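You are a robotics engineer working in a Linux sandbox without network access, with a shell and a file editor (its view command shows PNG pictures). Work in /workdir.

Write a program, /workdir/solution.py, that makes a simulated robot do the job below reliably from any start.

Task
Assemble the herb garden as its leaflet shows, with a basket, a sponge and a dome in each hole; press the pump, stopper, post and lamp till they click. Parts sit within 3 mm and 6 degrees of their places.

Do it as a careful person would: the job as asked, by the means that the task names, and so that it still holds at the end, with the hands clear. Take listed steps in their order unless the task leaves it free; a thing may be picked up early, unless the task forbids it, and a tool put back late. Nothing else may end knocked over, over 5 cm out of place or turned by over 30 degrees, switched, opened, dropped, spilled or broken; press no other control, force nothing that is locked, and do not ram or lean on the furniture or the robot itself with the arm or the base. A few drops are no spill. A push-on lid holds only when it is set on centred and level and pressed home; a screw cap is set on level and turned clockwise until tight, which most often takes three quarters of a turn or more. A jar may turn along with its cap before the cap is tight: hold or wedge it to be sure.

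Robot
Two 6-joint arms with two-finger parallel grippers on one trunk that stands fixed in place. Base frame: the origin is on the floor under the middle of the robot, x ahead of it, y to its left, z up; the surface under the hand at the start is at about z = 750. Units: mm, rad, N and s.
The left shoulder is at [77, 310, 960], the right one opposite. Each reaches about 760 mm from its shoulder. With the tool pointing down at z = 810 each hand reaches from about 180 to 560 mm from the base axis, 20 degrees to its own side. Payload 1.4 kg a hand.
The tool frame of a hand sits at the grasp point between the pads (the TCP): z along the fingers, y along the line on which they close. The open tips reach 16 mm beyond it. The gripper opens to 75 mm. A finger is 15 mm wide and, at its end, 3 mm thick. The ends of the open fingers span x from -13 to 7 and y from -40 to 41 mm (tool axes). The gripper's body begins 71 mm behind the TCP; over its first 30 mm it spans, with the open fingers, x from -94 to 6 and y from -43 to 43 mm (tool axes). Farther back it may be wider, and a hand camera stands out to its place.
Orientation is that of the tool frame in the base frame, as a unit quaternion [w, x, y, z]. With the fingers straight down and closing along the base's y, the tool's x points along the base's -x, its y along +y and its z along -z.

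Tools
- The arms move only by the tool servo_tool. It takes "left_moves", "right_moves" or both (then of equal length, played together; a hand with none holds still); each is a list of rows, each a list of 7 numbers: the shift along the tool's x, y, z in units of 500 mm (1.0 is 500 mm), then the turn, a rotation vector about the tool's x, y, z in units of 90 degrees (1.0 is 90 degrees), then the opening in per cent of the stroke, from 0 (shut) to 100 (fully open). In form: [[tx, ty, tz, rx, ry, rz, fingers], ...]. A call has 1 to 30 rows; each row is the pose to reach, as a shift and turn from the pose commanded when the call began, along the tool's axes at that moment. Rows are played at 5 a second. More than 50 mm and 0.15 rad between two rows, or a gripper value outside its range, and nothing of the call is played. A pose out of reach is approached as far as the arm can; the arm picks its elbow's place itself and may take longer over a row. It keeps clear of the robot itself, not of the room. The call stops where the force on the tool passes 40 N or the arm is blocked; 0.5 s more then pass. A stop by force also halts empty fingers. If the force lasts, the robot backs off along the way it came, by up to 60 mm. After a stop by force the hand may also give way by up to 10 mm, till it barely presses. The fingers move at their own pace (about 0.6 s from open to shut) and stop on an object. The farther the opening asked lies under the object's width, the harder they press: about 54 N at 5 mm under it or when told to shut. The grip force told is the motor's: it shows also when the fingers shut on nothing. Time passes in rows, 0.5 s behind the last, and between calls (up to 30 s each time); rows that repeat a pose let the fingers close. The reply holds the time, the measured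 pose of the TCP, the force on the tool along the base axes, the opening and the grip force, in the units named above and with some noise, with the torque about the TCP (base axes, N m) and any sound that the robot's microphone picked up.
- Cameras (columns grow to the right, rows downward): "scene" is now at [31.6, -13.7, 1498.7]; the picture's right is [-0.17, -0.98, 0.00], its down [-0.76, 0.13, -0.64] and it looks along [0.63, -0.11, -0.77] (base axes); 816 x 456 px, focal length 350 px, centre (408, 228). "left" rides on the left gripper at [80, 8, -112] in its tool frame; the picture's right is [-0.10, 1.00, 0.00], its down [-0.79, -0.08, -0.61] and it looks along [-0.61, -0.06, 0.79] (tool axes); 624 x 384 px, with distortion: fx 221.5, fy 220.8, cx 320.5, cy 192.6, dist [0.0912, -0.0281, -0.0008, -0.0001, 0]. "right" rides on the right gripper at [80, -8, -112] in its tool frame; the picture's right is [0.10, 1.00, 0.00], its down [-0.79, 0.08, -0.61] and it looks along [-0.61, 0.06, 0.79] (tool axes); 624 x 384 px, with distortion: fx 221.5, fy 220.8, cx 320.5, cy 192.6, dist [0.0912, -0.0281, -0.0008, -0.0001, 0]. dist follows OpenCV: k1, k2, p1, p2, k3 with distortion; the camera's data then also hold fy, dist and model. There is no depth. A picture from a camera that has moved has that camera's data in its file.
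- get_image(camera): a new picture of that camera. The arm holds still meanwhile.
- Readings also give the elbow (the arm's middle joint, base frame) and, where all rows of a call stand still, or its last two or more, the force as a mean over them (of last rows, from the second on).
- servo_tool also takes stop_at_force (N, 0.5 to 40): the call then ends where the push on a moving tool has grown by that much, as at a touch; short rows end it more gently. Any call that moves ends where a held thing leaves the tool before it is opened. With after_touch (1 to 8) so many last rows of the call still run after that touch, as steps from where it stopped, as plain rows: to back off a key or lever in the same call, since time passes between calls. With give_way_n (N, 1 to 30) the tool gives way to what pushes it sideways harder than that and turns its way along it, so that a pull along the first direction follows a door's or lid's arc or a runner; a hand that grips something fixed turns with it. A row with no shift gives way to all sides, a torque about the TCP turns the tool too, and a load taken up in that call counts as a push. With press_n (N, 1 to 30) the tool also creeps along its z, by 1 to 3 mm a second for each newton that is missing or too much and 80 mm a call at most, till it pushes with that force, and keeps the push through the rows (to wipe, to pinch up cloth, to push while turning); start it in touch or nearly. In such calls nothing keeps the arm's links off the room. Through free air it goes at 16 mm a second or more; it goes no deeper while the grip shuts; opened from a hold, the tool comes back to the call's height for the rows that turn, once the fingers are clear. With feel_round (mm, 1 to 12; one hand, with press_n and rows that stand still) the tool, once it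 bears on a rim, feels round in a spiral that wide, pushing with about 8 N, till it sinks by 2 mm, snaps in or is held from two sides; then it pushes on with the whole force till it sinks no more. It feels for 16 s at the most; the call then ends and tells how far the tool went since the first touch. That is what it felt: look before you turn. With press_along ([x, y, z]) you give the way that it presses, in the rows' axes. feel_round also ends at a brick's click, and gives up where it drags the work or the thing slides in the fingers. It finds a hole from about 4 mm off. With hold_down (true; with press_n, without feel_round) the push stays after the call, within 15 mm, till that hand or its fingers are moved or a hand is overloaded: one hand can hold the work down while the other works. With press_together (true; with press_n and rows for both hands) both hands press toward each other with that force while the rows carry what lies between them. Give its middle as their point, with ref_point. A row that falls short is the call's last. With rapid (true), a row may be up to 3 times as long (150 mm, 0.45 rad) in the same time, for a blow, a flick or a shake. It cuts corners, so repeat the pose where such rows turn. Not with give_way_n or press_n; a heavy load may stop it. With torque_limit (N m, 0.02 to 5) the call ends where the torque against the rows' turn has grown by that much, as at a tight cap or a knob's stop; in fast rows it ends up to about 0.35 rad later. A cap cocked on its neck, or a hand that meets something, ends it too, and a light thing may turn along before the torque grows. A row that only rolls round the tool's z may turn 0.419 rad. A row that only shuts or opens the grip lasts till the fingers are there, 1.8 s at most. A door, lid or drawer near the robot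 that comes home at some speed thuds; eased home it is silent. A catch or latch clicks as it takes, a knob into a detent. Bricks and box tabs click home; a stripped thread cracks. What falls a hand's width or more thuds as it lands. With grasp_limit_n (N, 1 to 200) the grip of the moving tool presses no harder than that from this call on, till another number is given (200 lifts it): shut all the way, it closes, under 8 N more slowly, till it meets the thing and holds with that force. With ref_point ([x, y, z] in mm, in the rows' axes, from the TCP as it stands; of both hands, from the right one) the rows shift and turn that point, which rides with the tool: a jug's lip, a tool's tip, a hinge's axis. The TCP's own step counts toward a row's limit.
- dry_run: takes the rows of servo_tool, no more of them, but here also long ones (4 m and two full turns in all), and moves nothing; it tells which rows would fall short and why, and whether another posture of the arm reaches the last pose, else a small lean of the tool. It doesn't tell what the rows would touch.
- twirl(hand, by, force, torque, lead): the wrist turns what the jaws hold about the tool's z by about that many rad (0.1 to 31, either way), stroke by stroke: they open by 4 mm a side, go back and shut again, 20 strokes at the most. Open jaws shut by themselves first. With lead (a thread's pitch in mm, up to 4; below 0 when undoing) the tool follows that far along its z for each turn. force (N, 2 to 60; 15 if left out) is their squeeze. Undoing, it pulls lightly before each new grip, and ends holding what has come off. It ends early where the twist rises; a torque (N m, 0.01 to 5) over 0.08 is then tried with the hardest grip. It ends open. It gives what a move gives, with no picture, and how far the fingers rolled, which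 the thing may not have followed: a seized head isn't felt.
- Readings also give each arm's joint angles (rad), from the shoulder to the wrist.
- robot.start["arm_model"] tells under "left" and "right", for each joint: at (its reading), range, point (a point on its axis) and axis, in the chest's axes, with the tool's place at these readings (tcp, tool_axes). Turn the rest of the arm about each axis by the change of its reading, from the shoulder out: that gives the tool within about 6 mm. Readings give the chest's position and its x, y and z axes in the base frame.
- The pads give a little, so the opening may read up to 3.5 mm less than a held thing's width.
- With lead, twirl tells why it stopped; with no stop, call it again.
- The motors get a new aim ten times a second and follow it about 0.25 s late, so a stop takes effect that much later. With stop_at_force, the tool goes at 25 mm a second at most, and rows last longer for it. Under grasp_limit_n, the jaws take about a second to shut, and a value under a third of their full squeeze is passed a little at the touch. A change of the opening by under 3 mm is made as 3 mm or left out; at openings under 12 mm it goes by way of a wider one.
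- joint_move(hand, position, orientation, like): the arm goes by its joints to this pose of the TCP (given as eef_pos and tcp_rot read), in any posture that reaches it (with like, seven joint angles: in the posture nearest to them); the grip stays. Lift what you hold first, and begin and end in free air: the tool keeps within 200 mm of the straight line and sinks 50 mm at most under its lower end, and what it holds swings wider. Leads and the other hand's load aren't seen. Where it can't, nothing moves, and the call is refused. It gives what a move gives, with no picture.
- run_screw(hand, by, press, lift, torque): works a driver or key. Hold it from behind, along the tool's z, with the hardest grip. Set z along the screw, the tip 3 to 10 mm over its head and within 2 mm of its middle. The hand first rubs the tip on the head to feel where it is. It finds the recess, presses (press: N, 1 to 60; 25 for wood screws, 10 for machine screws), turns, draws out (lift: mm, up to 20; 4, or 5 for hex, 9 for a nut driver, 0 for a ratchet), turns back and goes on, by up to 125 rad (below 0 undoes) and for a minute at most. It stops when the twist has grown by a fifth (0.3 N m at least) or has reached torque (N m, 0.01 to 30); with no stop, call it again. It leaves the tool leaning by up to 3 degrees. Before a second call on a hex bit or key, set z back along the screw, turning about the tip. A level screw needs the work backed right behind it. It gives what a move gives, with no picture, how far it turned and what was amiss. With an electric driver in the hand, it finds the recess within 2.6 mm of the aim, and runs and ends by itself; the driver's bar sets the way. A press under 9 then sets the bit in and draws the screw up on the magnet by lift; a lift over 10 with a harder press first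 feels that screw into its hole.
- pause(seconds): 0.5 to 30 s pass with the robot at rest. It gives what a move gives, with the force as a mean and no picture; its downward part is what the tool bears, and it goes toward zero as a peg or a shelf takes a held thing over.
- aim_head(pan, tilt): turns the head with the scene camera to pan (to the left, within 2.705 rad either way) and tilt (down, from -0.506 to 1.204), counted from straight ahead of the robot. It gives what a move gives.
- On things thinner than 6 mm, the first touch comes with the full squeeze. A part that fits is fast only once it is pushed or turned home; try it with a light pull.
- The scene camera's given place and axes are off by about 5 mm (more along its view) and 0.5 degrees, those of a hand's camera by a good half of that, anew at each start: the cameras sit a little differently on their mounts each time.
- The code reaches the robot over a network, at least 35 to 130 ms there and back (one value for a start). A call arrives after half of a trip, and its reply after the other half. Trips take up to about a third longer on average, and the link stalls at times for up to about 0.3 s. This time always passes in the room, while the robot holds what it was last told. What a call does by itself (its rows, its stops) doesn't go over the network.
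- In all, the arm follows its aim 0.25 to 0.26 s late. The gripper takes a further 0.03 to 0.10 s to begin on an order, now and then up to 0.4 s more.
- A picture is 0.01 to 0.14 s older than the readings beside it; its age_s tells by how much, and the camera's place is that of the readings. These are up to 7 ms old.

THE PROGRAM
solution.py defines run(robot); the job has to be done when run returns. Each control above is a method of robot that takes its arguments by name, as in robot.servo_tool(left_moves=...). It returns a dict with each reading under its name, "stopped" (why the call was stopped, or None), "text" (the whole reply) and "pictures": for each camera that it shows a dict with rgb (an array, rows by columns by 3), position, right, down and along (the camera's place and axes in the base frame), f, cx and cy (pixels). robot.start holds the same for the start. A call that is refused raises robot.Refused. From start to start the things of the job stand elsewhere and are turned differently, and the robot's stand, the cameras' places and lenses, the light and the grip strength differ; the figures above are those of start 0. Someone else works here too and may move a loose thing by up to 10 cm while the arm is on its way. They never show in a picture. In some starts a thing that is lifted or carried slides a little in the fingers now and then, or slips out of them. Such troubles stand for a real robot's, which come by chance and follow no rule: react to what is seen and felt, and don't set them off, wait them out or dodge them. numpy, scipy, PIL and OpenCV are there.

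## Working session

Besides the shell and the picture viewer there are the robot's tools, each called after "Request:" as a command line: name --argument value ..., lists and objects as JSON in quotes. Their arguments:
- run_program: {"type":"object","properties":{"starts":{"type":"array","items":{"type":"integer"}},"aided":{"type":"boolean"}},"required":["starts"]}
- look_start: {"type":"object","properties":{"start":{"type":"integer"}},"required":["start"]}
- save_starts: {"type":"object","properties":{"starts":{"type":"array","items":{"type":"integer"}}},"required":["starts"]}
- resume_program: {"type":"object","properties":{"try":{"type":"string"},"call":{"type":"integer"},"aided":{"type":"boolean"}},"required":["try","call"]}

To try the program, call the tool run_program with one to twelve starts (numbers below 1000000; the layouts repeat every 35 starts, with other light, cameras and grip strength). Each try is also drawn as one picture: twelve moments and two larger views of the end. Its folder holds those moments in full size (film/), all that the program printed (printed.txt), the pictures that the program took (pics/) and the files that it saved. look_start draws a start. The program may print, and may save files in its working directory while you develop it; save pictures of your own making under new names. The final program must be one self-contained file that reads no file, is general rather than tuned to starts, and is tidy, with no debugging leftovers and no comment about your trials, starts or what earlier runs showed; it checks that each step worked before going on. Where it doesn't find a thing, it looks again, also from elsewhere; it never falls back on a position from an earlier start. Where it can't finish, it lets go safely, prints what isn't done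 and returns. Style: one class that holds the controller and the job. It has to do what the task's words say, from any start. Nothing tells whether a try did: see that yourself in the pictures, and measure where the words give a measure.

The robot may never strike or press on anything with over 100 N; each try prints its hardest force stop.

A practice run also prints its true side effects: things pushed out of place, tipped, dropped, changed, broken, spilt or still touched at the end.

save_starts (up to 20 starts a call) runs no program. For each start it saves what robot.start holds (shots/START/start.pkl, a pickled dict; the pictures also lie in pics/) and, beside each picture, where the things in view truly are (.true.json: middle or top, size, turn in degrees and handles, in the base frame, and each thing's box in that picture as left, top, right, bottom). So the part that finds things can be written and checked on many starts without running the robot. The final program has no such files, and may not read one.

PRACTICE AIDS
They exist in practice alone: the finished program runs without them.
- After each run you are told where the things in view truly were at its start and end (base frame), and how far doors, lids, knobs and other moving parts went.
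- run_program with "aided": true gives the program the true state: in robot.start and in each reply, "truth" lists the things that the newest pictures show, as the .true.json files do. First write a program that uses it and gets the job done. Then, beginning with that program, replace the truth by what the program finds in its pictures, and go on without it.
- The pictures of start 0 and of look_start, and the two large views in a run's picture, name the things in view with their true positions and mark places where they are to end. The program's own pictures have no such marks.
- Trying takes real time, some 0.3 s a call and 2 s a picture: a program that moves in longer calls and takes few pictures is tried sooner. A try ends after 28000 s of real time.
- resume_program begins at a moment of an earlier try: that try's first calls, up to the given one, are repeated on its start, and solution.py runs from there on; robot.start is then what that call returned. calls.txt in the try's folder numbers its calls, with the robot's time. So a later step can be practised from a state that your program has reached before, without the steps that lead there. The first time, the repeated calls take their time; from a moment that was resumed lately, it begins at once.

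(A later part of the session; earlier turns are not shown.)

```bash
cd /workdir; cat src/a_geometry.py src/b_shapes.py src/c_camera.py
```

```text
"""Assembles the herb garden: pump, deck, stopper, baskets, sponges, domes, post and lamp.

Every part is known by its shape. Each picture is matched against these shapes, which tells at
once where the parts are, how a held part sits in the fingers and where the hand truly is.
Lengths are in mm; a pose is a 4 x 4 matrix in the base frame unless another frame is named.
"""
import itertools
from types import SimpleNamespace as Record

import cv2
import numpy as np
from scipy.linalg import block_diag
from scipy.spatial import ConvexHull
from scipy.spatial.transform import Rotation

# ---------------------------------------------------------------------------------- poses


def first(entry):
    return entry[0]


def pose(place=(0, 0, 0), axes=np.eye(3)):
    T = np.eye(4)
    T[:3, :3], T[:3, 3] = axes, place
    return T


def shift(x=0.0, y=0.0, z=0.0):
    return pose((x, y, z))


def turn(axis, angle):
    """Pose turned about the x, y or z axis by an angle in rad."""
    i, j = {'x': (1, 2), 'y': (2, 0), 'z': (0, 1)}[axis]
    T = np.eye(4)
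    T[i, i] = T[j, j] = np.cos(angle)
    T[j, i], T[i, j] = np.sin(angle), -np.sin(angle)
    return T


def spin(degrees):
    return turn('z', np.radians(degrees))


def inv(T):
    return pose(-T[:3, :3].T @ T[:3, 3], T[:3, :3].T)


def apply(T, points):
    return np.asarray(points, float) @ T[:3, :3].T + T[:3, 3]


def unit(v):
    return v / np.maximum(np.linalg.norm(v, axis=-1, keepdims=True), 1e-9)


def from_twist(x):
    return pose(x[:3], Rotation.from_rotvec(x[3:6]).as_matrix())


def to_twist(T):
    return np.r_[T[:3, 3], Rotation.from_matrix(T[:3, :3]).as_rotvec()]


def heading(T):
    """Direction of a pose's x axis seen from above, in degrees."""
    return np.degrees(np.arctan2(T[1, 0], T[0, 0]))


def wrap(degrees):
    return (degrees + 180) % 360 - 180


def distance(A, B):
    return np.linalg.norm(A[:3, 3] - B[:3, 3])


def covariance(spread, frame=np.eye(4)):
    """Covariance of a pose whose shifts and turns have this spread in a frame that rides on it."""
    axes = frame[:3, :3]
    moved = np.block([[axes, np.cross(frame[:3, 3], axes.T).T], [np.zeros((3, 3)), axes]]) * spread
    return moved @ moved.T


def level(T):
    """The frame at a pose's origin that has the base's axes, relative to that pose."""
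    return pose(axes=T[:3, :3].T)


def tool(yaw, tilt):
    """Fingers down, leaning outward by tilt toward the direction yaw (degrees)."""
    return spin(yaw) @ turn('y', np.pi - np.radians(tilt))


# --------------------------------------------------------------------------------- shapes

# Log brightness, log red/green and log blue/green of each material, then their spreads.
# LIT stands for the brighter, upward side of a crease within one material.
WHITE, BLACK, SLATE, GREEN, BLUE, BROWN, CLEAR, WOOD, STEEL, LIT = range(10)
TONE, SPREAD = np.split(np.float32([
    [5.3, .05, -.07, .40, .10, .12], [3.6, .08, -.08, .65, .13, .16], [4.0, .04, -.04, .60, .10, .15],
    [4.5, -.45, -.52, .60, .22, .25], [4.7, -.36, .33, .60, .22, .25], [3.7, .29, -.30, .55, .13, .17],
    [5.0, -.05, -.03, .45, .17, .17], [5.0, .24, -.43, .45, .11, .13], [4.7, .06, -.08, .50, .15, .18],
    [7.0, 0, 0, .5, 99, 99]]), 2, 1)


def circle(radius, z, x=0.0, y=0.0):
    angle = np.arange(36) * 2 * np.pi / 36
    return np.c_[x + radius * np.cos(angle), y + radius * np.sin(angle), np.full(36, float(z))]


def oblong(width, depth, z, x=0.0, y=0.0, corner=0.0):
    points = []
    for k, (a, b) in enumerate(((1, 1), (-1, 1), (-1, -1), (1, -1))):
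        for angle in (np.linspace(0, 1, 6 if corner else 1) + k) * np.pi / 2:
            points.append((x + a * (width / 2 - corner) + corner * np.cos(angle),
                           y + b * (depth / 2 - corner) + corner * np.sin(angle), z))
    return np.array(points, float)


def hull(points):
    """Planes of the convex body round the points."""
    return np.unique(ConvexHull(np.reshape(points, (-1, 3))).equations.round(4), axis=0)


def loft(rings, material, rims=None, sides=True, hole=False, crease=False, solid=True, step=3.0):
    """Edges and body of the surface through rings listed from the bottom up.

    An edge point holds its place, direction, the normals of its two faces, whether it shows as
    a crease, and its material. Of the rings, only those in rims give edges.
    """
    A = np.array(rings)
    B = np.roll(A, -1, 1)
    walls = unit(np.cross(B[:-1] - A[:-1] + B[1:] - A[1:], A[1:] - A[:-1] + B[1:] - B[:-1]))
    up = np.zeros_like(A[:1]) + (0, 0, 1)
    faces = np.concatenate([-up, -walls if hole else walls, up])
    lines = [(A[i], B[i], faces[i], faces[i + 1], crease and i == len(A) - 1)
             for i in (range(len(A)) if rims is None else rims)]
    if sides and not hole:
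        lines += [(A[i], A[i + 1], np.roll(wall, 1, 0), wall, False) for i, wall in enumerate(walls)]
    edges = []
    for *line, creased in lines:
        for a, b, one, other in zip(*line):
            count = max(1, int(np.linalg.norm(b - a) / step + 0.53))
            edges += [np.r_[a + (k + .5) / count * (b - a), unit(b - a), one, other, creased, material]
                      for k in range(count)]
    thinned = A[:, ::3] if A.shape[1] > 24 else A
    return Record(edges=np.reshape(edges, (-1, 14)), hulls=[hull(thinned)] if solid and not hole else [])


def block(width, depth, low, high, material, x=0.0, y=0.0, corner=0.0, **options):
    return loft([oblong(width, depth, z, x, y, corner) for z in (low, high)], material, **options)


def lathe(profile, material, x=0.0, y=0.0, **options):
    return loft([circle(radius, z, x, y) for radius, z in profile], material, **options)


def without(shape, x, y):
    """The shape less its edges within these ranges of x and y, where two faces run into one."""
    inside = (np.digitize(shape.edges[:, 0], x) == 1) & (np.digitize(shape.edges[:, 1], y) == 1)
    return Record(edges=shape.edges[~inside], hulls=shape.hulls, radius=shape.radius)


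def frame(width, depth, wall, low, high):
    """Four walls that hide things and can be hit, but give no edges."""
    plain = dict(material=WHITE, rims=(), sides=False)
    return join(*[part for side in (-.5, .5) for part in (
        block(width - wall, wall, low, high, y=side * (depth - wall), **plain),
        block(wall, depth - wall, low, high, x=side * (width - wall), **plain))])


def join(*parts):
    edges = np.vstack([part.edges for part in parts])
    return Record(edges=edges, hulls=[h for part in parts for h in part.hulls],
                  radius=np.linalg.norm(edges[:, :3], axis=1).max(initial=0))


# ------------------------------------------------------------------------------- pictures

EDGE_WEIGHT = .4  # neighbouring edge points share their errors


def tone(rgb):
    log = np.log(rgb + 8)
    return np.stack([log.mean(-1), log[..., 0] - log[..., 1], log[..., 2] - log[..., 1]], -1)


def unlike(tones, material):
    """How far tones lie from a material's, in units of its spread."""
    return np.sqrt(((tones - TONE[material]) / SPREAD[material]) ** 2 @ np.ones(3, np.float32))


def balance(picture):
    """Gains of red, green and blue that give the trays' wood its usual colour, or None without wood."""
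    rgb = cv2.blur(picture['rgb'].astype(np.float32), (5, 5))[::3, ::3]
    wood = rgb[unlike(tone(rgb), WOOD) < 2.2]
    return np.float32((195, 154, 99) / np.median(wood, 0)) if len(wood) > 800 else None


def read_picture(picture, gains=1):
    u, _, v = np.linalg.svd(np.array([picture['right'], picture['down'], picture['along']], float).T)
    told = pose(picture['position'], u @ v)
    rgb = cv2.GaussianBlur(picture['rgb'].astype(np.float32), (0, 0), 0.7) * gains
    tones = tone(rgb)
    return Record(rgb=rgb, far=np.array([unlike(tones, material) for material in range(len(TONE))]), told=told, T=told,
                  focal=np.array([picture['f'], picture.get('fy', picture['f'])]),
                  centre=np.array([picture['cx'], picture['cy']]), dist=picture.get('dist', np.zeros(5)))


def project(view, points):
    """Pixels of points given in the camera's frame."""
    depth = np.maximum(points[..., 2], 1)
    x, y = points[..., 0] / depth, points[..., 1] / depth
    k1, k2, p1, p2, k3 = view.dist
    r = np.minimum(x * x + y * y, 3.0)
    gain = 1 + r * (k1 + r * (k2 + r * k3))
    return np.stack([x * gain + 2 * p1 * x * y + p2 * (r + 2 * x * x),
                     y * gain + p1 * (r + 2 * y * y) + 2 * p2 * x * y], -1) * view.focal + view.centre


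def in_picture(view, pixels):
    return ((pixels > 4) & (pixels < np.array(view.rgb.shape[1::-1]) - 5)).all(-1)


def sample(image, pixels):
    grid = pixels.reshape(-1, pixels.shape[-2], 2).astype(np.float32)
    values = cv2.remap(image, grid, None, cv2.INTER_LINEAR, borderMode=cv2.BORDER_REPLICATE)
    return values.reshape(*pixels.shape[:-1], -1)


def hidden(points, eye, hulls, margin):
    """Which points lie behind one of the convex bodies, grown by the margin."""
    covered = np.zeros(len(points), bool)
    for planes in hulls:
        along = (points - eye) @ planes[:, :3].T + 1e-9
        cut = (margin - planes[:, :3] @ eye - planes[:, 3]) / along
        covered |= np.where(along < 0, cut, 0).max(1, initial=0) < np.where(along > 0, cut, 1).min(1, initial=1)
    return covered


def clearance(points, hulls):
    """Least distance from the points to the convex bodies; negative inside."""
    return min([(points @ planes[:, :3].T + planes[:, 3]).max(1).min() for planes in hulls], default=np.inf)


def outline(view, shape, T, covers=()):
    """Edge points that show of a shape at T, with the covers (shape, pose) in the way.

    Poses are in the camera's frame. The normals are in pixels and point into the material.
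    """
    edges, eye = shape.edges, inv(T)[:3, 3]
    sight = unit(eye - edges[:, :3])
    one, other = (edges[:, 6:9] * sight).sum(1), (edges[:, 9:12] * sight).sum(1)
    creased = (edges[:, 12] > 0) & (one > .15) & (other > .15)
    index = np.flatnonzero(creased | ((one > 0) != (other > 0)))
    seen = apply(T, edges[index, :3])
    index = index[(seen[:, 2] > 20) & in_picture(view, project(view, seen))]
    index = index[~hidden(edges[index, :3], eye, shape.hulls, -0.4)]
    for cover, place in covers:
        if len(index):
            back = inv(place)
            index = index[~hidden(apply(back @ T, edges[index, :3]), back[:3, 3], cover.hulls, 0.8)]
    points, along, one, other = np.split(edges[index, :12], 4, 1)
    creased, bend = creased[index], (one * other).sum(1, keepdims=True)
    along = np.where(bend > .8, unit(np.cross(one + other, sight[index])), along)
    inward = np.where(creased[:, None], other * bend - one, -one - other)
    pixels = project(view, apply(T, points))
    normals = unit(project(view, apply(T, points + .1 * along)) - pixels)[:, ::-1] * (-1, 1)
    normals *= np.sign(((project(view, apply(T, points + .1 * inward)) - pixels) * normals).sum(1))[:, None]
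    return Record(index=index, points=points, pixels=pixels, normals=normals,
                  material=np.where(creased, LIT, edges[index, 13]).astype(int))


def find_edges(view, line, reach):
    """For each outline point the offset (pixels) to the fitting edge nearby, and its weight."""
    steps = np.arange(-reach - 1.5, reach + 1.6, .5)
    across = line.pixels[:, None] + steps[:, None] * line.normals[:, None]
    along = (line.normals[:, ::-1] * (-1, 1))[:, None]
    colour = sum(sample(view.rgb, across + k * along) for k in (-1, 0, 1)) / 3
    far = unlike(tone(colour), line.material[:, None])
    contrast = np.linalg.norm(colour[:, 4:] - colour[:, :-4], axis=-1)
    before, middle, after = contrast[:, :-2], contrast[:, 1:-1], contrast[:, 2:]
    weight = np.clip((middle - 5) / 20, 0, 1) * np.clip((far[:, :-6] - far[:, 6:]) / .2, 0, 1)
    weight *= (middle >= before) & (middle > after)
    best = np.arange(len(weight)), (weight * middle ** .3 * np.exp(-.5 * (steps[3:-3] / reach) ** 2)).argmax(1)
    curve = np.minimum(before[best] - 2 * middle[best] + after[best], -1e-6)
    return np.clip(steps[3:-3][best[1]] + .25 * (before[best] - after[best]) / curve, -reach, reach), weight[best]


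def unlike_at(view, material, pixels):
    columns, rows = np.moveaxis(np.clip(pixels + .5, 0, np.array(view.rgb.shape[1::-1]) - 1).astype(int), -1, 0)
    return view.far[material, rows, columns]


def filling(view, material, pixels):
    """How well each set of pixels shows the material, from 0 to 1."""
    return (in_picture(view, pixels) / (1 + (unlike_at(view, material, pixels) / 1.7) ** 4)).mean(-1)


def agreement(view, line, pixels, gap):
    """How well the outline would fit at each set of pixels, from 0 to 1."""
    inner = unlike_at(view, line.material, pixels + gap * line.normals)
    outer = unlike_at(view, line.material, pixels - gap * line.normals)
    alike = np.where(line.material == LIT, .5, 1 / (1 + (inner / 2.2) ** 4))
    return (alike * np.tanh(np.maximum(outer - inner, 0)) * in_picture(view, pixels)).mean(-1)


def slopes(view, line, T):
    """Pixels that each outline point moves along its normal per twist of the shape, and of the camera."""
    seen = apply(T, line.points)
    pull = np.stack([((project(view, seen + step) - line.pixels) * line.normals).sum(1)
                     for step in .01 * np.eye(3)], 1) / .01
    own = pull @ T[:3, :3]
    return np.c_[own, np.cross(line.points, own)], -np.c_[pull, np.cross(seen, pull)]


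def robust_step(slope, offset, weight, reach, prior, drift):
    """The step that best explains the offsets, outliers aside, and the information it rests on.

    prior is the information held before, about a point from which the estimate is off by drift.
    """
    step = np.zeros(len(prior))
    for _ in range(4):
        weighted = slope.T * (weight / (1 + ((offset - slope @ step) * 2.5 / reach) ** 2) ** 2)
        total = prior + weighted @ slope
        step = np.linalg.solve(total, weighted @ offset - prior @ drift)
    return step, total
```

```bash
cd /workdir; cat src/d_kit.py
```

```text
# -------------------------------------------------------------------------------- the kit

TABLE, TRAY_FLOOR, TANK_RIM = 750.0, 24.0, 75.0
HOLES = [(x, y) for y in (29, -29) for x in (-66, 66)]
FILLER, PEG = (0, -42), (0, 82.5)

# A part's frame has its origin under its middle (the lamp's: under its cap) and z upward.
TOP = dict(material=LIT, rims=(1,), crease=True, sides=False)
UNSEEN = dict(material=LIT, rims=(), sides=False)
TRAY = join(block(279.6, 320.2, 29.5, 30, WOOD, corner=11, sides=False, solid=False, step=10))
COVERED_TANK = join(without(join(block(240, 135, 0, 75, corner=14, solid=False, step=5, **TOP),
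                                 block(36, 31, 0, 75, y=82, **TOP)), (-18.5, 18.5), (66, 69)),
                    frame(240, 135, 4, 0, 75), block(232, 127, 0, 6, **UNSEEN), block(15, 15, 75, 96, BLACK, *PEG, step=2))
TANK = join(COVERED_TANK, block(231, 126, 6, 75, corner=10, hole=True, step=5, **TOP), frame(50, 40, 3, 6, 12),
            block(50, 40, 6, 12, GREEN, solid=False), block(43, 33.5, 6, 12, GREEN, hole=True))
PUMP = join(block(41.3, 31.2, 0, 29.5, SLATE, crease=True, step=2), lathe([(4, 30), (4, 42)], **UNSEEN))
DECK = join(block(230, 125.5, 0, 6, GREEN, corner=10, sides=False, step=6),
            *[lathe([(17, 0), (17, 6)], GREEN, *hole, hole=True, rims=(1,)) for hole in HOLES],
            lathe([(9.8, 0), (9.8, 6)], GREEN, *FILLER, hole=True, rims=(1,)), block(12, 34, 6, 27, y=5, **UNSEEN))
STOPPER = join(lathe([(12.8, 7.7), (12.8, 19.3)], BLUE, crease=True), lathe([(9.4, 0), (9.4, 8)], BLUE, rims=(0,)))
COLLAR = join(lathe([(19.5, 36), (20, 44)], BLACK), lathe([(20, 44), (19, 48.3)], **TOP),
              lathe([(15.4, 36), (15.4, 48.3)], hole=True, **TOP))
BASKET = join(COLLAR, lathe([(11, 0), (15.5, 36)], BLACK, rims=(0,), sides=False))
RACK = lathe([(30, 0), (30, 19)], **UNSEEN)
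RACKED_BASKET = join(RACK, COLLAR, lathe([(15, 20), (15.5, 36)], BLACK, rims=(0,), sides=False))
DIMPLE = lathe([(3.6, 50), (3.6, 55)], hole=True, **TOP)
SPONGE = join(lathe([(9.5, 0), (13.6, 55)], BROWN, crease=True), DIMPLE)
RACKED_SPONGE = join(RACK, lathe([(11.9, 20), (13.6, 55)], BROWN, crease=True), DIMPLE)
DOME = join(lathe([(23.5, 0), (22.9, 25.7), (21.5, 29.3), (17.5, 32.4), (11.5, 34.8), (4, 36)], CLEAR))
POST = join(block(24, 24, 0, 159, STEEL, step=5), block(15, 15, 159, 180, BLACK, step=2))
LAMP = without(join(block(198.6, 47.5, 0, 16.2, y=-82.5, corner=12, step=5, **TOP), block(28, 45.5, 0, 16.2, y=-36.3, **TOP),
                    block(32.4, 27.3, 0, 27.7, step=2, **TOP)), (-13.5, 13.5), (-62, -56))

# core: radius and height of a disc that shows the part's material from anywhere above.
# repeat: the turn after which it looks the same, 0 if it is round.
KINDS = dict(
    tray=Record(count=2, shape=TRAY, material=WOOD, core=(125, 24), repeat=180),
    tank=Record(count=1, shape=TANK, material=WHITE, core=(55, 50), repeat=360),
    deck=Record(count=1, shape=DECK, material=GREEN, core=(50, 4), repeat=360),
    lamp=Record(count=1, shape=LAMP, material=WHITE, core=(10, 24), repeat=360),
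    post=Record(count=1, shape=POST, material=STEEL, core=(8, 110), repeat=90),
    stopper=Record(count=1, shape=STOPPER, material=BLUE, core=(10, 18), repeat=0),
    dome=Record(count=4, shape=DOME, material=CLEAR, core=(18, 24), repeat=0),
    basket=Record(count=4, shape=BASKET, racked=RACKED_BASKET, material=BLACK, core=(17, 44), repeat=0),
    sponge=Record(count=4, shape=SPONGE, racked=RACKED_SPONGE, material=BROWN, core=(9, 42), repeat=0),
    pump=Record(count=1, shape=PUMP, material=SLATE, core=(14, 24), repeat=180))

# How each part is held. widths: by the direction (degrees) in which the hand faces it; y and tip: the
# place of the pinch and the height of the fingertips on it; force: of the grip; depth: how far it goes
# into its seat; play: how far off its seat it may start; drop: from how high it is let go.
GRIPS = dict(
    tank=Record(widths={0: 15, 90: 15, 180: 15, 270: 15}, y=PEG[1], tip=79, force=200, depth=0, play=0, drop=0),
    pump=Record(widths={0: 32, 90: 42}, y=0, tip=14, force=200, depth=8, play=.7, drop=0),
    deck=Record(widths={90: 12, 270: 12}, y=2, tip=10, force=200, depth=8, play=.7, drop=0),
    stopper=Record(widths={0: 26}, y=0, tip=10.5, force=200, depth=8, play=.7, drop=0),
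    basket=Record(widths={0: 40}, y=0, tip=38, force=10, depth=36, play=1.2, drop=2),
    sponge=Record(widths={0: 27}, y=0, tip=42, force=5, depth=46, play=1.2, drop=7),
    dome=Record(widths={0: 46}, y=0, tip=9, force=8, depth=21, play=1, drop=1),
    post=Record(widths={0: 24}, y=0, tip=112, force=200, depth=22, play=.7, drop=0),
    lamp=Record(widths={90: 32, 270: 32}, y=-4, tip=7, force=200, depth=22, play=.7, drop=0))
PINCH = shift(-1, 0, 10)  # in the tool's frame

# The leaflet's steps: the part, what it sits on, and its seat there.
STEPS = [('pump', 'tank', shift(z=6)), ('deck', 'tank', shift(z=68)), ('stopper', 'deck', shift(*FILLER, -2)),
         *[(name, 'deck', shift(*hole, z)) for name, z in (('basket', -30.5), ('sponge', -28), ('dome', 6)) for hole in HOLES],
         ('post', 'tank', shift(*PEG, 75)), ('lamp', 'post', shift(z=160))]
CLICKING = ('pump', 'stopper', 'post', 'lamp')

# Back edge (x) and thickness (y) of a finger along the tool's z; its front edge is at x = 6.
FINGER = [(-45, -44.7, 22.1), (-25, -34.4, 13.5), (-3, -20.8, 5.9), (10, -10.5, 4.0), (16, -5.0, 2.7)]
FINGERS = {side: join(loft([oblong(6 - back, thick, z, (6 + back) / 2, side * thick / 2) for z, back, thick in FINGER],
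                           BLACK, rims=(4,), step=2)) for side in (-1, 1)}
PALM = join(block(100, 130, -200, -45, x=-44, **UNSEEN))
FINGER_POINTS = np.array([(x, y, z) for z in (16, 10, 3, -4, -12, -22, -33, -45, -60)
                          for back, thick in [[np.interp(z, *np.transpose(FINGER)[[0, k]]) for k in (1, 2)]]
                          for x in np.linspace(back - 2 - max(0, -45 - z), 7, 3 + (z < 0) + (z < -20)) for y in (0, thick)])
BODY_POINTS = np.array([*itertools.product(np.linspace(-94, 6, 7), np.linspace(-43, 43, 6), (-68,)),
                        *itertools.product((-94, -44, 6), (-43, -15, 15, 43), (-90, -115)),
                        *itertools.product((72, 87, 102), (-22, 0, 22), (-104, -120, -138)),
                        *itertools.product((20, 45), (-15, 15), (-135, -165))])
MOUNTS = dict(left=from_twist([80, 7.9, -111.1, -.4968, -.548, 1.602]),
              right=from_twist([80, -7.9, -111.1, -.534, -.484, 1.4165]))

# -------------------------------------------------------------------------------- the arm

LOWEST = np.array([-2.583, -1.536, .035, -1.536, .035, -2.059])
HIGHEST = np.array([3.019, 2.059, 3.054, 1.536, 3.107, 2.059])
UPPER_ARM, FOREARM, FOREARM_SLANT = 264.0, np.hypot(245, 60), np.arctan2(245, 60)
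STIFFNESS = np.array([80, 80, 80, 10, 10, 10]) * 1e3  # N mm per rad
FRICTION = np.array([6, 15, 11, 10, 10, 8]) * 1e-3  # rad by which each joint trails its aim
TREMOR = FRICTION * (1, 1, -1, 1, 1, 1)
ROW_UNITS = np.array([500] * 3 + [np.pi / 2] * 3)
ROBOT_PLATE = hull([oblong(300, 760, z, x=-5) for z in (880, 915)])
WRIST_TO_TOOL = shift(44, 0, 166.3)


def shoulder(sign):
    """Foot of an arm; sign is 1 for the right arm and -1 for the left one."""
    return np.array([60.0, -300.0 * sign, 960.0])


def forward(sign, q):
    return (pose(shoulder(sign)) @ turn('z', sign * q[0]) @ shift(20) @ turn('y', q[1]) @ shift(z=UPPER_ARM)
            @ turn('y', q[2] - np.pi / 2) @ shift(245, 0, 60) @ turn('y', q[3]) @ shift(74)
            @ turn('z', sign * (np.pi / 2 - q[4])) @ turn('y', np.pi / 2) @ turn('z', sign * q[5]) @ WRIST_TO_TOOL)


def backward(sign, T):
    """Joint angles for a tool pose; beyond the reach, those of the stretched arm pointing there."""
    wrist = T[:3, 3] - T[:3, :3] @ WRIST_TO_TOOL[:3, 3] - shoulder(sign)
    swing = np.arctan2(wrist[1], wrist[0])
    local = turn('z', -swing) @ T
    pitch, sway = np.arctan2(-local[2, 2], local[0, 2]), np.arcsin(np.clip(local[1, 2], -1, 1))
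    out, up = np.hypot(*wrist[:2]) - 20 - 74 * np.cos(pitch), wrist[2] + 74 * np.sin(pitch)
    bend = np.arccos(np.clip((out ** 2 + up ** 2 - UPPER_ARM ** 2 - FOREARM ** 2) / (2 * UPPER_ARM * FOREARM), -1, 1))
    lift = np.arctan2(out, up) - np.arctan2(FOREARM * np.sin(bend), UPPER_ARM + FOREARM * np.cos(bend))
    rest = (turn('y', pitch) @ turn('z', sway) @ turn('y', np.pi / 2)).T @ local
    return np.array([sign * swing, lift, bend + np.pi / 2 - FOREARM_SLANT, pitch - lift - bend + FOREARM_SLANT,
                     np.pi / 2 - sign * sway, sign * np.arctan2(rest[1, 0], rest[0, 0])])


def leeway(q):
    """How far (rad) the joints are from their stops, and the elbow from being stretched."""
    return min((q - LOWEST).min(), (HIGHEST - q).min(), (q[2] - np.pi / 2 + FOREARM_SLANT - .25) / 2)


def jacobian(sign, q):
    """Shift and turn of the tool, along the base's axes, per rad of each joint."""
    T = forward(sign, q)
    steps = [to_twist(inv(T) @ forward(sign, q + step)) / 1e-4 for step in 1e-4 * np.eye(6)]
    return np.kron(np.eye(2), T[:3, :3]) @ np.transpose(steps)
```

```bash
cd /workdir; cat src/e_see.py
```

```text
# -------------------------------------------------------------------------------- the job

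# Spreads of a part's pose: shifts in mm and turns in rad, in its own frame.
STANDING = np.array([.35, .35, .001, 1e-5, 1e-5, .004])  # from one picture to the next
UNSURE = np.array([8, 8, .01, 1e-4, 1e-4, .12])
SEATED = np.array([.05, .05, .05, 1e-4, 1e-4, 1e-4])
FREE = np.array([4, 4, 4, .1, .1, .1])
GRIPPED = np.array([1.5, .4, 1, .008, .02, .01])  # at the pinch, in the tool's axes
HEAD_ERROR = np.array([5, 5, 7, .009, .009, .009])
PLAY = np.array([3, 3, 3, .003, .004, .004, .006, .006, .006])  # of an arm's foot and joints


class HerbGarden:
    """Controls both arms and assembles the herb garden.

    One filter holds the errors of the three cameras and the poses of all things. Each of them
    has a slot in doubt, their common covariance.
    """

    def __init__(self, robot):
        self.robot, self.reading, self.things, self.doubt = robot, robot.start, [], np.zeros((0, 0))
        self.head = Record(name='scene', sign=0, gains=[], state=np.zeros(6), slot=self.new_slot(covariance(HEAD_ERROR)))
        self.arms = [self.new_arm('left', -1), self.new_arm('right', 1)]
        self.left, self.right = self.arms
        self.tank = self.last_arm = None

    def new_slot(self, doubt):
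        self.doubt = block_diag(self.doubt, doubt)
        return slice(len(self.doubt) - len(doubt), len(self.doubt))

    def forget(self, thing, doubt):
        """Marks a thing's pose as known only within this covariance."""
        self.doubt[thing.slot], self.doubt[:, thing.slot] = 0, 0
        self.doubt[thing.slot, thing.slot] = doubt

    def new_arm(self, name, sign):
        """An arm's state is what its readings miss: joint offsets, a shift of its foot, and joint play."""
        arm = Record(name=name, sign=sign, state=np.zeros(15), mount=MOUNTS[name], mount_looks=0, gains=[], held=None,
                     mount_weight=np.diag([1 / 3] * 3 + [1 / .004] * 3) ** 2, grip=75.0)
        arm.command = self.read_pose(arm)
        arm.last_seen = backward(sign, arm.command)
        tip = jacobian(sign, backward(sign, pose((400, -200 * sign, 830)) @ tool(0, 0)))[:3] / 7
        offsets = np.eye(6) / .05 ** 2 + tip.T @ tip
        arm.slot = self.new_slot(block_diag(np.linalg.inv(offsets), np.diag(PLAY ** 2)))
        return arm

    # ---------------------------------------------------------------- where everything is

    def read_pose(self, arm):
        w, x, y, z = self.reading[arm.name + '_tcp_rot']
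        return pose(self.reading[arm.name + '_eef_pos'], Rotation.from_quat([x, y, z, w]).as_matrix())

    def opening(self, arm):
        return self.reading[arm.name + '_opening']

    @staticmethod
    def fading(arm, q):
        """The share of the joint play last seen that still holds at these joint angles."""
        return np.exp(-(np.linalg.norm(q - arm.last_seen) / .9) ** 2)

    def true_pose(self, arm, q, state=None):
        state = arm.state if state is None else state
        play = self.fading(arm, q) * state[6:]
        return pose(play[:3]) @ forward(arm.sign, q + state[:6] + play[3:])

    def joints_for(self, arm, T):
        """The joint readings at which the tool truly stands at T."""
        play = self.fading(arm, backward(arm.sign, T) - arm.state[:6]) * arm.state[6:]
        return backward(arm.sign, pose(-play[:3]) @ T) - arm.state[:6] - play[3:]

    def hand(self, arm):
        return self.true_pose(arm, backward(arm.sign, self.read_pose(arm)))

    def where(self, thing):
        """A thing's pose is kept relative to its holder: a hand, the tank or nothing."""
        if thing.holder is None:
            return thing.T
        return (self.hand(thing.holder) if self.is_held(thing) else self.where(thing.holder)) @ thing.T

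    def is_held(self, thing):
        return any(arm.held is thing for arm in self.arms)

    def all(self, kind):
        return [thing for thing in self.things if thing.kind == kind]

    def floor(self, places):
        """Height of the table or tray under each place."""
        height = np.full(np.shape(places)[:-1], TABLE)
        for tray in self.all('tray'):
            local = (np.asarray(places)[..., :2] - tray.T[:2, 3]) @ tray.T[:2, :2]
            height = np.where((np.abs(local) < (140, 160)).all(-1), TABLE + TRAY_FLOOR, height)
        return height

    # ----------------------------------------------------------------------------- seeing

    def eye_pose(self, view, state):
        if view.eye is self.head:
            return view.told @ from_twist(state)
        return self.true_pose(view.eye, view.q, state) @ view.eye.mount

    def in_view(self, view, thing):
        """A thing's pose in the camera's frame."""
        if thing.holder is view.eye:
            return inv(view.eye.mount) @ thing.T
        return inv(view.T) @ self.where(thing)

    def covers(self, view):
        """All that may hide something in this view, as (thing or None, shape, pose in the camera's frame)."""
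        found = [(thing, thing.shape, self.in_view(view, thing)) for thing in self.things if thing.shape.hulls]
        if view.eye is not self.head:
            back = inv(view.eye.mount)
            found += [(None, FINGERS[side], back @ shift(y=side * view.opening / 2)) for side in FINGERS]
            found.append((None, PALM, back))
        return found

    @staticmethod
    def trace(view, thing, T, covers):
        """Outline of a thing at T, less what the covers hide."""
        def apart(shape, place):
            ranges = np.linalg.norm([T[:3, 3], place[:3, 3]], axis=1)
            halves = np.arcsin(np.minimum(np.array([thing.shape.radius, shape.radius]) / ranges, 1))
            return np.arccos(np.clip(T[:3, 3] @ place[:3, 3] / ranges.prod(), -1, 1)) > halves.sum()
        near = [(shape, place) for other, shape, place in covers
                if other is None or other is not thing and not apart(shape, place)]
        return outline(view, thing.shape, T, near)

    def snap(self, eye):
        """Takes a picture and places its camera by what is known so far."""
        picture = self.robot.get_image(camera=eye.name)['pictures'][eye.name]
        gains = balance(picture) if len(eye.gains) < 3 else None
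        if gains is not None:
            eye.gains.append(gains)
        view = read_picture(picture, np.mean(eye.gains, 0) if eye.gains else 1)
        view.eye = eye
        if eye is not self.head:
            view.q, view.opening = backward(eye.sign, view.told @ inv(MOUNTS[eye.name])), self.opening(eye)
            kept = np.r_[np.ones(6), np.full(9, self.fading(eye, view.q))]
            eye.state, eye.last_seen = eye.state * kept, view.q
            self.doubt[eye.slot] *= kept[:, None]
            self.doubt[:, eye.slot] *= kept
            self.doubt[eye.slot, eye.slot] += np.diag(np.r_[np.full(6, 1e-7), PLAY ** 2 * (1.15 - kept[6:] ** 2)])
            if eye.held is None and view.opening > 50 and eye.mount_looks < 6:
                self.match_fingers(view)
        view.T = self.eye_pose(view, eye.state)
        return view

    def match_fingers(self, view):
        """Finds where the camera really sits on the hand from the open fingers in its picture."""
        arm, mount = view.eye, view.eye.mount
        for reach in (12, 9, 6, 4, 3, 2) if arm.mount_looks < 2 else (3, 2):
            rows = []
            for side, finger in FINGERS.items():
                T = inv(mount) @ shift(y=side * view.opening / 2)
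                line = outline(view, finger, T)
                rows.append(np.c_[slopes(view, line, T)[1], np.transpose(find_edges(view, line, reach))][line.pixels[:, 1] < 250])
            slope, offset, weight = np.split(np.vstack(rows), (6, 7), 1)
            step, total = robust_step(slope, offset[:, 0], weight[:, 0], reach, arm.mount_weight, to_twist(inv(arm.mount) @ mount))
            mount = mount @ from_twist(step)
        arm.mount, arm.mount_weight, arm.mount_looks = mount, total / (3 if arm.mount_looks < 2 else 1), arm.mount_looks + 1

    def eye_slopes(self, view, state):
        back = inv(self.eye_pose(view, state))
        return np.transpose([to_twist(back @ self.eye_pose(view, state + step)) / 1e-4 for step in 1e-4 * np.eye(len(state))])

    def sweep(self, view):
        """The camera state within its doubt that best lays the outlines on the picture, coarsely."""
        eye, covers = view.eye, self.covers(view)
        placed = [(thing, self.in_view(view, thing)) for thing in self.things if thing.holder is not eye]
        lines = [(self.trace(view, thing, T, covers), T) for thing, T in placed]
        points = np.vstack([apply(T, line.points) for line, T in lines])
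        if len(points) < 40:
            return eye.state
        some = np.linspace(0, len(points) - 1, 250).astype(int)
        line = Record(normals=np.vstack([line.normals for line, _ in lines])[some],
                      material=np.concatenate([line.material for line, _ in lines])[some])
        slope, doubt = self.eye_slopes(view, eye.state), self.doubt[eye.slot, eye.slot]
        spread = slope @ doubt @ slope.T
        root, random = np.linalg.cholesky(spread), np.random.default_rng(0)
        best = np.zeros((1, 6))
        for count, width, gap in ((8000 if np.trace(spread[3:, 3:]) > .001 else 1500, 1.3, 3), (600, .4, 2.5), (400, .15, 2)):
            tries = np.vstack([best, best[np.arange(count) % len(best)] + width * random.normal(size=(count, 6))])
            moves = tries @ root.T
            seen = project(view, (points[some] - moves[:, None, :3]) @ Rotation.from_rotvec(moves[:, 3:]).as_matrix())
            best = tries[np.argsort(-agreement(view, line, seen, gap) * (1 - .004 * (tries ** 2).sum(1)))[:10]]
        return eye.state + doubt @ slope.T @ np.linalg.solve(spread, root @ best[0])

    def measure(self, view, thing, covers, reach):
        """Slopes, offsets and weights of a thing's edges; sets its match from 0 to 1, or None if it is unseen."""
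        T = self.in_view(view, thing)
        line, thing.match = self.trace(view, thing, T, covers), None
        if len(line.points) < 10:
            return None
        offset, weight = find_edges(view, line, reach)
        thing.match = np.mean(weight * np.exp(-(offset / (.75 * reach)) ** 2))
        return Record(thing=thing, line=line, slopes=slopes(view, line, T), offset=offset, weight=weight * EDGE_WEIGHT)

    def match_one(self, view, thing, doubt, reaches=(4, 3, 2, 2)):
        """Moves one thing alone until its outline lies on the picture's edges."""
        before = thing.T
        for reach in reaches:
            edges = self.measure(view, thing, self.covers(view), reach)
            if edges is not None:
                step, _ = robust_step(edges.slopes[0], edges.offset, edges.weight, reach, np.linalg.inv(doubt),
                                      to_twist(inv(before) @ thing.T))
                thing.T = thing.T @ from_twist(step)

    def match(self, view):
        """Moves the camera and all things until the outlines lie on the picture's edges. Tells whether they do."""
        eye, eyes = view.eye, [self.head, *self.arms]
        for thing in self.things:
            self.doubt[thing.slot, thing.slot] += thing.drift
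        poses, states, prior = [thing.T for thing in self.things], [other.state for other in eyes], np.linalg.inv(self.doubt)
        drift, total = np.zeros(len(prior)), None
        drift[eye.slot] = self.sweep(view) - eye.state
        for reach in (7, 5, 4, 3, 3, 2, 2, None):
            for thing, T in zip(self.things, poses):
                thing.T = T @ from_twist(drift[thing.slot])
            for other, state in zip(eyes, states):
                other.state = state + drift[other.slot]
            view.T = self.eye_pose(view, eye.state)
            if reach is None:
                break
            covers, moves, rows = self.covers(view), self.eye_slopes(view, eye.state), []
            seen = [edges for thing in self.things for edges in [self.measure(view, thing, covers, reach)] if edges]
            for edges in seen:
                thing, (own, camera) = edges.thing, edges.slopes
                slope = np.zeros((len(own), len(prior)))
                slope[:, thing.slot] = own
                if thing.holder is not eye:
                    slope[:, eye.slot] = camera @ moves
                if thing.holder is not None and not self.is_held(thing):
                    pull = own[:, :3] @ thing.T[:3, :3].T
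                    slope[:, thing.holder.slot] = np.c_[pull, np.cross(apply(thing.T, edges.line.points), pull)]
                rows.append((slope, edges.offset, edges.weight * (thing.match > .25)))
            if rows:
                step, total = robust_step(*map(np.concatenate, zip(*rows)), reach, prior, drift)
                drift += step
        fitting = sum(len(edges.offset) for edges in seen if edges.thing.match > .4 and edges.thing.holder is not eye)
        if fitting >= 60:
            self.doubt = np.linalg.inv(total)
            return True
        for thing, T in zip(self.things, poses):
            thing.T = T
        for other, state in zip(eyes, states):
            other.state = state
        view.T = self.eye_pose(view, eye.state)
        return False

    def core_score(self, view, thing, places):
        """How well the picture shows the thing's colour if it stands at each of the places."""
        kind = KINDS[thing.kind]
        disc = np.vstack([circle(kind.core[0], kind.core[1])[::3], circle(kind.core[0] / 2, kind.core[1])[::6]])
        return filling(view, kind.material, project(view, apply(inv(view.T), places[:, None] + disc)))

    def search(self, view, thing, centre, extent):
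        """Likely standing poses of a thing within the extent round a place, as (score, pose)."""
        kind, back = KINDS[thing.kind], inv(view.T)
        big = kind.core[0] > 30
        pitch = np.linalg.norm(view.T[:3, 3] - [*centre[:2], TABLE]) / view.focal[0] * (3 if big else 1.3)
        axes = [np.arange(c - e, c + e, pitch) for c, e in zip(centre, np.broadcast_to(extent, 2))]
        places = np.stack(np.meshgrid(*axes), -1).reshape(-1, 2)
        places = np.c_[places, np.full(len(places), TABLE) if thing.kind in ('tray', 'tank') else self.floor(places)]
        colour = self.core_score(view, thing, places)
        likely = colour > max(.15, .45 * colour.max())
        places, colour, found = places[likely], colour[likely], []
        tiles = places[:, :2] // (200 if big else 80)
        for tile in np.unique(tiles, axis=0):
            here = np.flatnonzero((tiles == tile).all(1))
            for yaw in range(0, kind.repeat or 1, 3 if thing.shape.radius > 100 and kind.repeat > 90 else 10):
                line = outline(view, thing.shape, back @ pose(places[here].mean(0)) @ spin(yaw))
                if len(line.points) < 12:
                    continue
                some = np.linspace(0, len(line.points) - 1, min(70, len(line.points))).astype(int)
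                pixels = project(view, apply(back, places[here, None] + apply(spin(yaw), line.points[some])))
                line = Record(normals=line.normals[some], material=line.material[some])
                scores = colour[here] * agreement(view, line, pixels, 2.5 if big else 1.5)
                found += [(scores[i], pose(places[here[i]]) @ spin(yaw)) for i in np.argsort(-scores)[:3 if big else 40]]
        return found

    def likeness(self, view, thing):
        """How well a thing's edges and colour fit the picture where it is thought to be."""
        line = self.trace(view, thing, self.in_view(view, thing), self.covers(view))
        if thing.match is None or len(line.points) < 12:
            return 0
        colour = self.core_score(view, thing, thing.T[None, :3, 3])[0]
        return (thing.match * agreement(view, line, line.pixels[None], 1.5)[0] * colour) ** (1 / 3)

    def is_taken(self, thing, T):
        """Whether the thing would stand within another one at T."""
        if thing.kind == 'tray':
            return any(distance(T, other.T) < 270 for other in self.all('tray') if other is not thing)
        radius, height = KINDS[thing.kind].core
        points = apply(T, np.vstack([circle(radius, z)[::6] for z in (height / 2, height)] + [[0, 0, height / 2]]))
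        return any(clearance(apply(inv(self.where(other)), points), other.shape.hulls) < 0 for other in self.things
                   if other is not thing and distance(T, self.where(other)) < 200)

    def find(self, view, thing, candidates):
        """Puts a thing at the best of the candidate poses, if one fits. Tells whether one did."""
        kept, tried, best = thing.T, [], (.4, None)
        for _, T in sorted(candidates, key=lambda entry: -entry[0]):
            if any(distance(T, other) < 15 and abs(wrap(heading(T) - heading(other))) < 25 for other in tried):
                continue
            if not self.is_taken(thing, T):
                tried.append(T)
                thing.T = T
                self.match_one(view, thing, covariance(UNSURE, level(T)))
                best = max(best, (self.likeness(view, thing), thing.T), key=first)
            if len(tried) == 5:
                break
        thing.T, thing.match = (kept, 0) if best[1] is None else (best[1], best[0])
        if best[1] is not None:
            self.forget(thing, covariance(UNSURE, level(thing.T)))
        return best[1] is not None

    def discover(self, view):
        """Adds the things of the kit that are still missing and show in this view."""
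        for name, kind in KINDS.items():
            areas = [((420, -150), (250, 520))] if name in ('tray', 'tank') else [(t.T[:2, 3], 145) for t in self.all('tray')]
            candidates = None
            while len(self.all(name)) < kind.count:
                thing = Record(kind=name, shape=getattr(kind, 'racked', kind.shape), T=np.eye(4), holder=None,
                               drift=covariance(STANDING), match=None, slot=self.new_slot(covariance(UNSURE)))
                candidates = candidates or [entry for area in areas for entry in self.search(view, thing, *area)]
                self.things.append(thing)
                if not self.find(view, thing, candidates):
                    self.things.pop()
                    break
```

```bash
cd /workdir; cat src/f_move.py
```

```text
    # ----------------------------------------------------------------------------- moving

    def send(self, arm, joints, grip=None, **options):
        """Plays a list of joint aims, a row each. Tells whether all of them were played."""
        arm.grip = arm.grip if grip is None else grip
        poses = [forward(arm.sign, q) for q in joints]
        for first in range(0, len(poses), 30):
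            rows = [[*(to_twist(inv(arm.command) @ T) / ROW_UNITS).tolist(), arm.grip / .75] for T in poses[first:first + 30]]
            self.reading = self.robot.servo_tool(**{arm.name + '_moves': rows}, **options)
            if self.reading['stopped'] or 'out of reach' in self.reading['text']:
                arm.command = self.read_pose(arm)
                return False
            arm.command = poses[first:first + 30][-1]
        return True

    def aim(self, arm):
        return backward(arm.sign, arm.command)

    def rows_through(self, arm, corners, pace=35):
        """Joint aims from the present one through the corners, eased in and out, about pace mm apart."""
        corners = np.array([self.aim(arm), *corners])
        fine = np.vstack([np.linspace(a, b, 8, endpoint=False) for a, b in zip(corners, corners[1:])] + [corners[-1:]])
        poses = [forward(arm.sign, q) for q in fine]
        steps = [to_twist(inv(A) @ B) for A, B in zip(poses, poses[1:])]
        length = np.cumsum([0] + [max(np.linalg.norm(s[:3]), 330 * np.linalg.norm(s[3:]), 1e-6) for s in steps])
        speeds = np.ones(int(length[-1] / pace) + 3)
        speeds[[0, -1]], speeds[-2] = .4, .75
        marks = np.cumsum(speeds) / speeds.sum() * length[-1]
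        return list(np.transpose([np.interp(marks, length, column) for column in fine.T]))

    def line_to(self, arm, goal, pace=12, shake=False, **options):
        """Moves the tool straight to a pose. Shaking ends the move with a fading tremor that frees the joints."""
        start = self.true_pose(arm, self.aim(arm))
        way = to_twist(inv(start) @ goal)
        rows = self.rows_through(arm, [self.joints_for(arm, start @ from_twist(way * t)) for t in (.25, .5, .75, 1)], pace)
        return self.finish(arm, rows, shake, **options)

    def finish(self, arm, rows, shake, **options):
        if shake:
            rows = rows + [rows[-1] + (-1) ** k * size * TREMOR for k, size in enumerate(np.linspace(1.8, .3, 8))] + rows[-1:]
        done = self.send(arm, rows, **options)
        if done and shake:
            arm.command = arm.command @ from_twist(.7 * to_twist(inv(arm.command) @ self.read_pose(arm)))
        return done

    def joints(self, arm):
        return backward(arm.sign, self.read_pose(arm))

    def glide(self, arm, goal, exact=False, pace=10, **options):
        """Moves the tool straight to a pose without a tremor, each joint's aim leading by its friction."""
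        start, last = self.hand(arm), self.joints(arm)
        way, rows = to_twist(inv(start) @ goal), []
        count = int(max(np.linalg.norm(way[:3]), 200 * np.linalg.norm(way[3:])) / pace) + 2
        for share in np.sin(np.arange(1, count + 1) / count * np.pi / 2):
            rows.append(self.joints_for(arm, start @ from_twist(way * share)))
        way = np.clip((rows[-1] - last) / .004, -1, 1)
        done = self.send(arm, [q + .85 * FRICTION * way for q in rows], **options)
        if done and exact and abs(self.miss(arm, goal)[2]) > 1.2:
            short = rows[-1] - self.joints(arm)
            done = self.send(arm, [self.aim(arm) + short * (short * way > 0)] * 2)
        return done

    def relax(self, arm):
        """Takes the strain off an arm by aiming at where it is."""
        self.send(arm, self.rows_through(arm, [self.joints(arm)], 15))

    def squeeze(self, arm, opening, force=200):
        self.send(arm, [self.aim(arm)] * 2, grip=opening, grasp_limit_n=force)

    def room(self, arm, T, opening, load=None, ignore=()):
        """Least gap between the hand at T, with a load given as (thing, pose in the tool's frame), and all else."""
        fingers = [(FINGER_POINTS + (0, opening / 2, 0)) * (1, side, 1) for side in (-1, 1)]
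        carried = [] if load is None else [apply(load[1], load[0].shape.edges[::4, :3])]
        points = apply(T, np.vstack([BODY_POINTS, *fingers, *carried]))
        gaps = [(points[:, 2] - self.floor(points)).min(), clearance(points, [ROBOT_PLATE]),
                (self.back_edge() + .2 * (points[:, 2] - TABLE) - points[:, 0]).min()]
        for thing in self.things:
            if thing.shape.hulls and not self.is_held(thing) and not any(thing is other for other in ignore):
                local = apply(inv(self.where(thing)), points)
                local = local[np.linalg.norm(local, axis=1) < thing.shape.radius + 40]
                if len(local):
                    gaps.append(clearance(local, thing.shape.hulls))
        return min(gaps)

    def back_edge(self):
        """The leaflet and other things stand behind the trays; the hands keep in front of them."""
        return max([tray.T[0, 3] + 185 for tray in self.all('tray')], default=np.inf)

    def raised(self, arm, T, height):
        """Joints for a pose lifted to the height, and drawn in toward the shoulder as far as that takes."""
        inward = unit((shoulder(arm.sign) - T[:3, 3]) * (1, 1, 0))
        for pull in range(0, 300, 15):
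            q = self.joints_for(arm, pose(pull * inward + (0, 0, max(0, height - T[2, 3]))) @ T)
            if leeway(q) > .05:
                return q
        return self.joints_for(arm, T)

    def travel(self, arm, goal, shake=False, **options):
        """Takes the hand to a pose by the lowest way that keeps it and its load clear of everything."""
        start, load = self.hand(arm), arm.held and (arm.held, arm.held.T)
        opening = self.opening(arm) if load else max(self.opening(arm), options.get('grip', 0))
        wanted, best = min(18, *[self.room(arm, T, opening, load) - 2 for T in (start, goal)]), (-np.inf, None)
        for height in (0, 860, 890, 920, 950, 990, 1030):
            corners = [self.raised(arm, T, height) for T in (start, goal) if T[2, 3] < height] + [self.joints_for(arm, goal)]
            gap = min(self.room(arm, self.true_pose(arm, q), opening, load) for q in self.rows_through(arm, corners, 20)[1:])
            best = max(best, (gap, corners), key=first)
            if gap >= wanted:
                break
        return self.finish(arm, self.rows_through(arm, best[1], 28 if load else 38), shake, **options)

    def park(self, arm):
        goal = pose((150, -560 * arm.sign, 1010)) @ tool(-60 * arm.sign, 0)
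        if distance(self.hand(arm), goal) > 60:
            self.travel(arm, goal)
```

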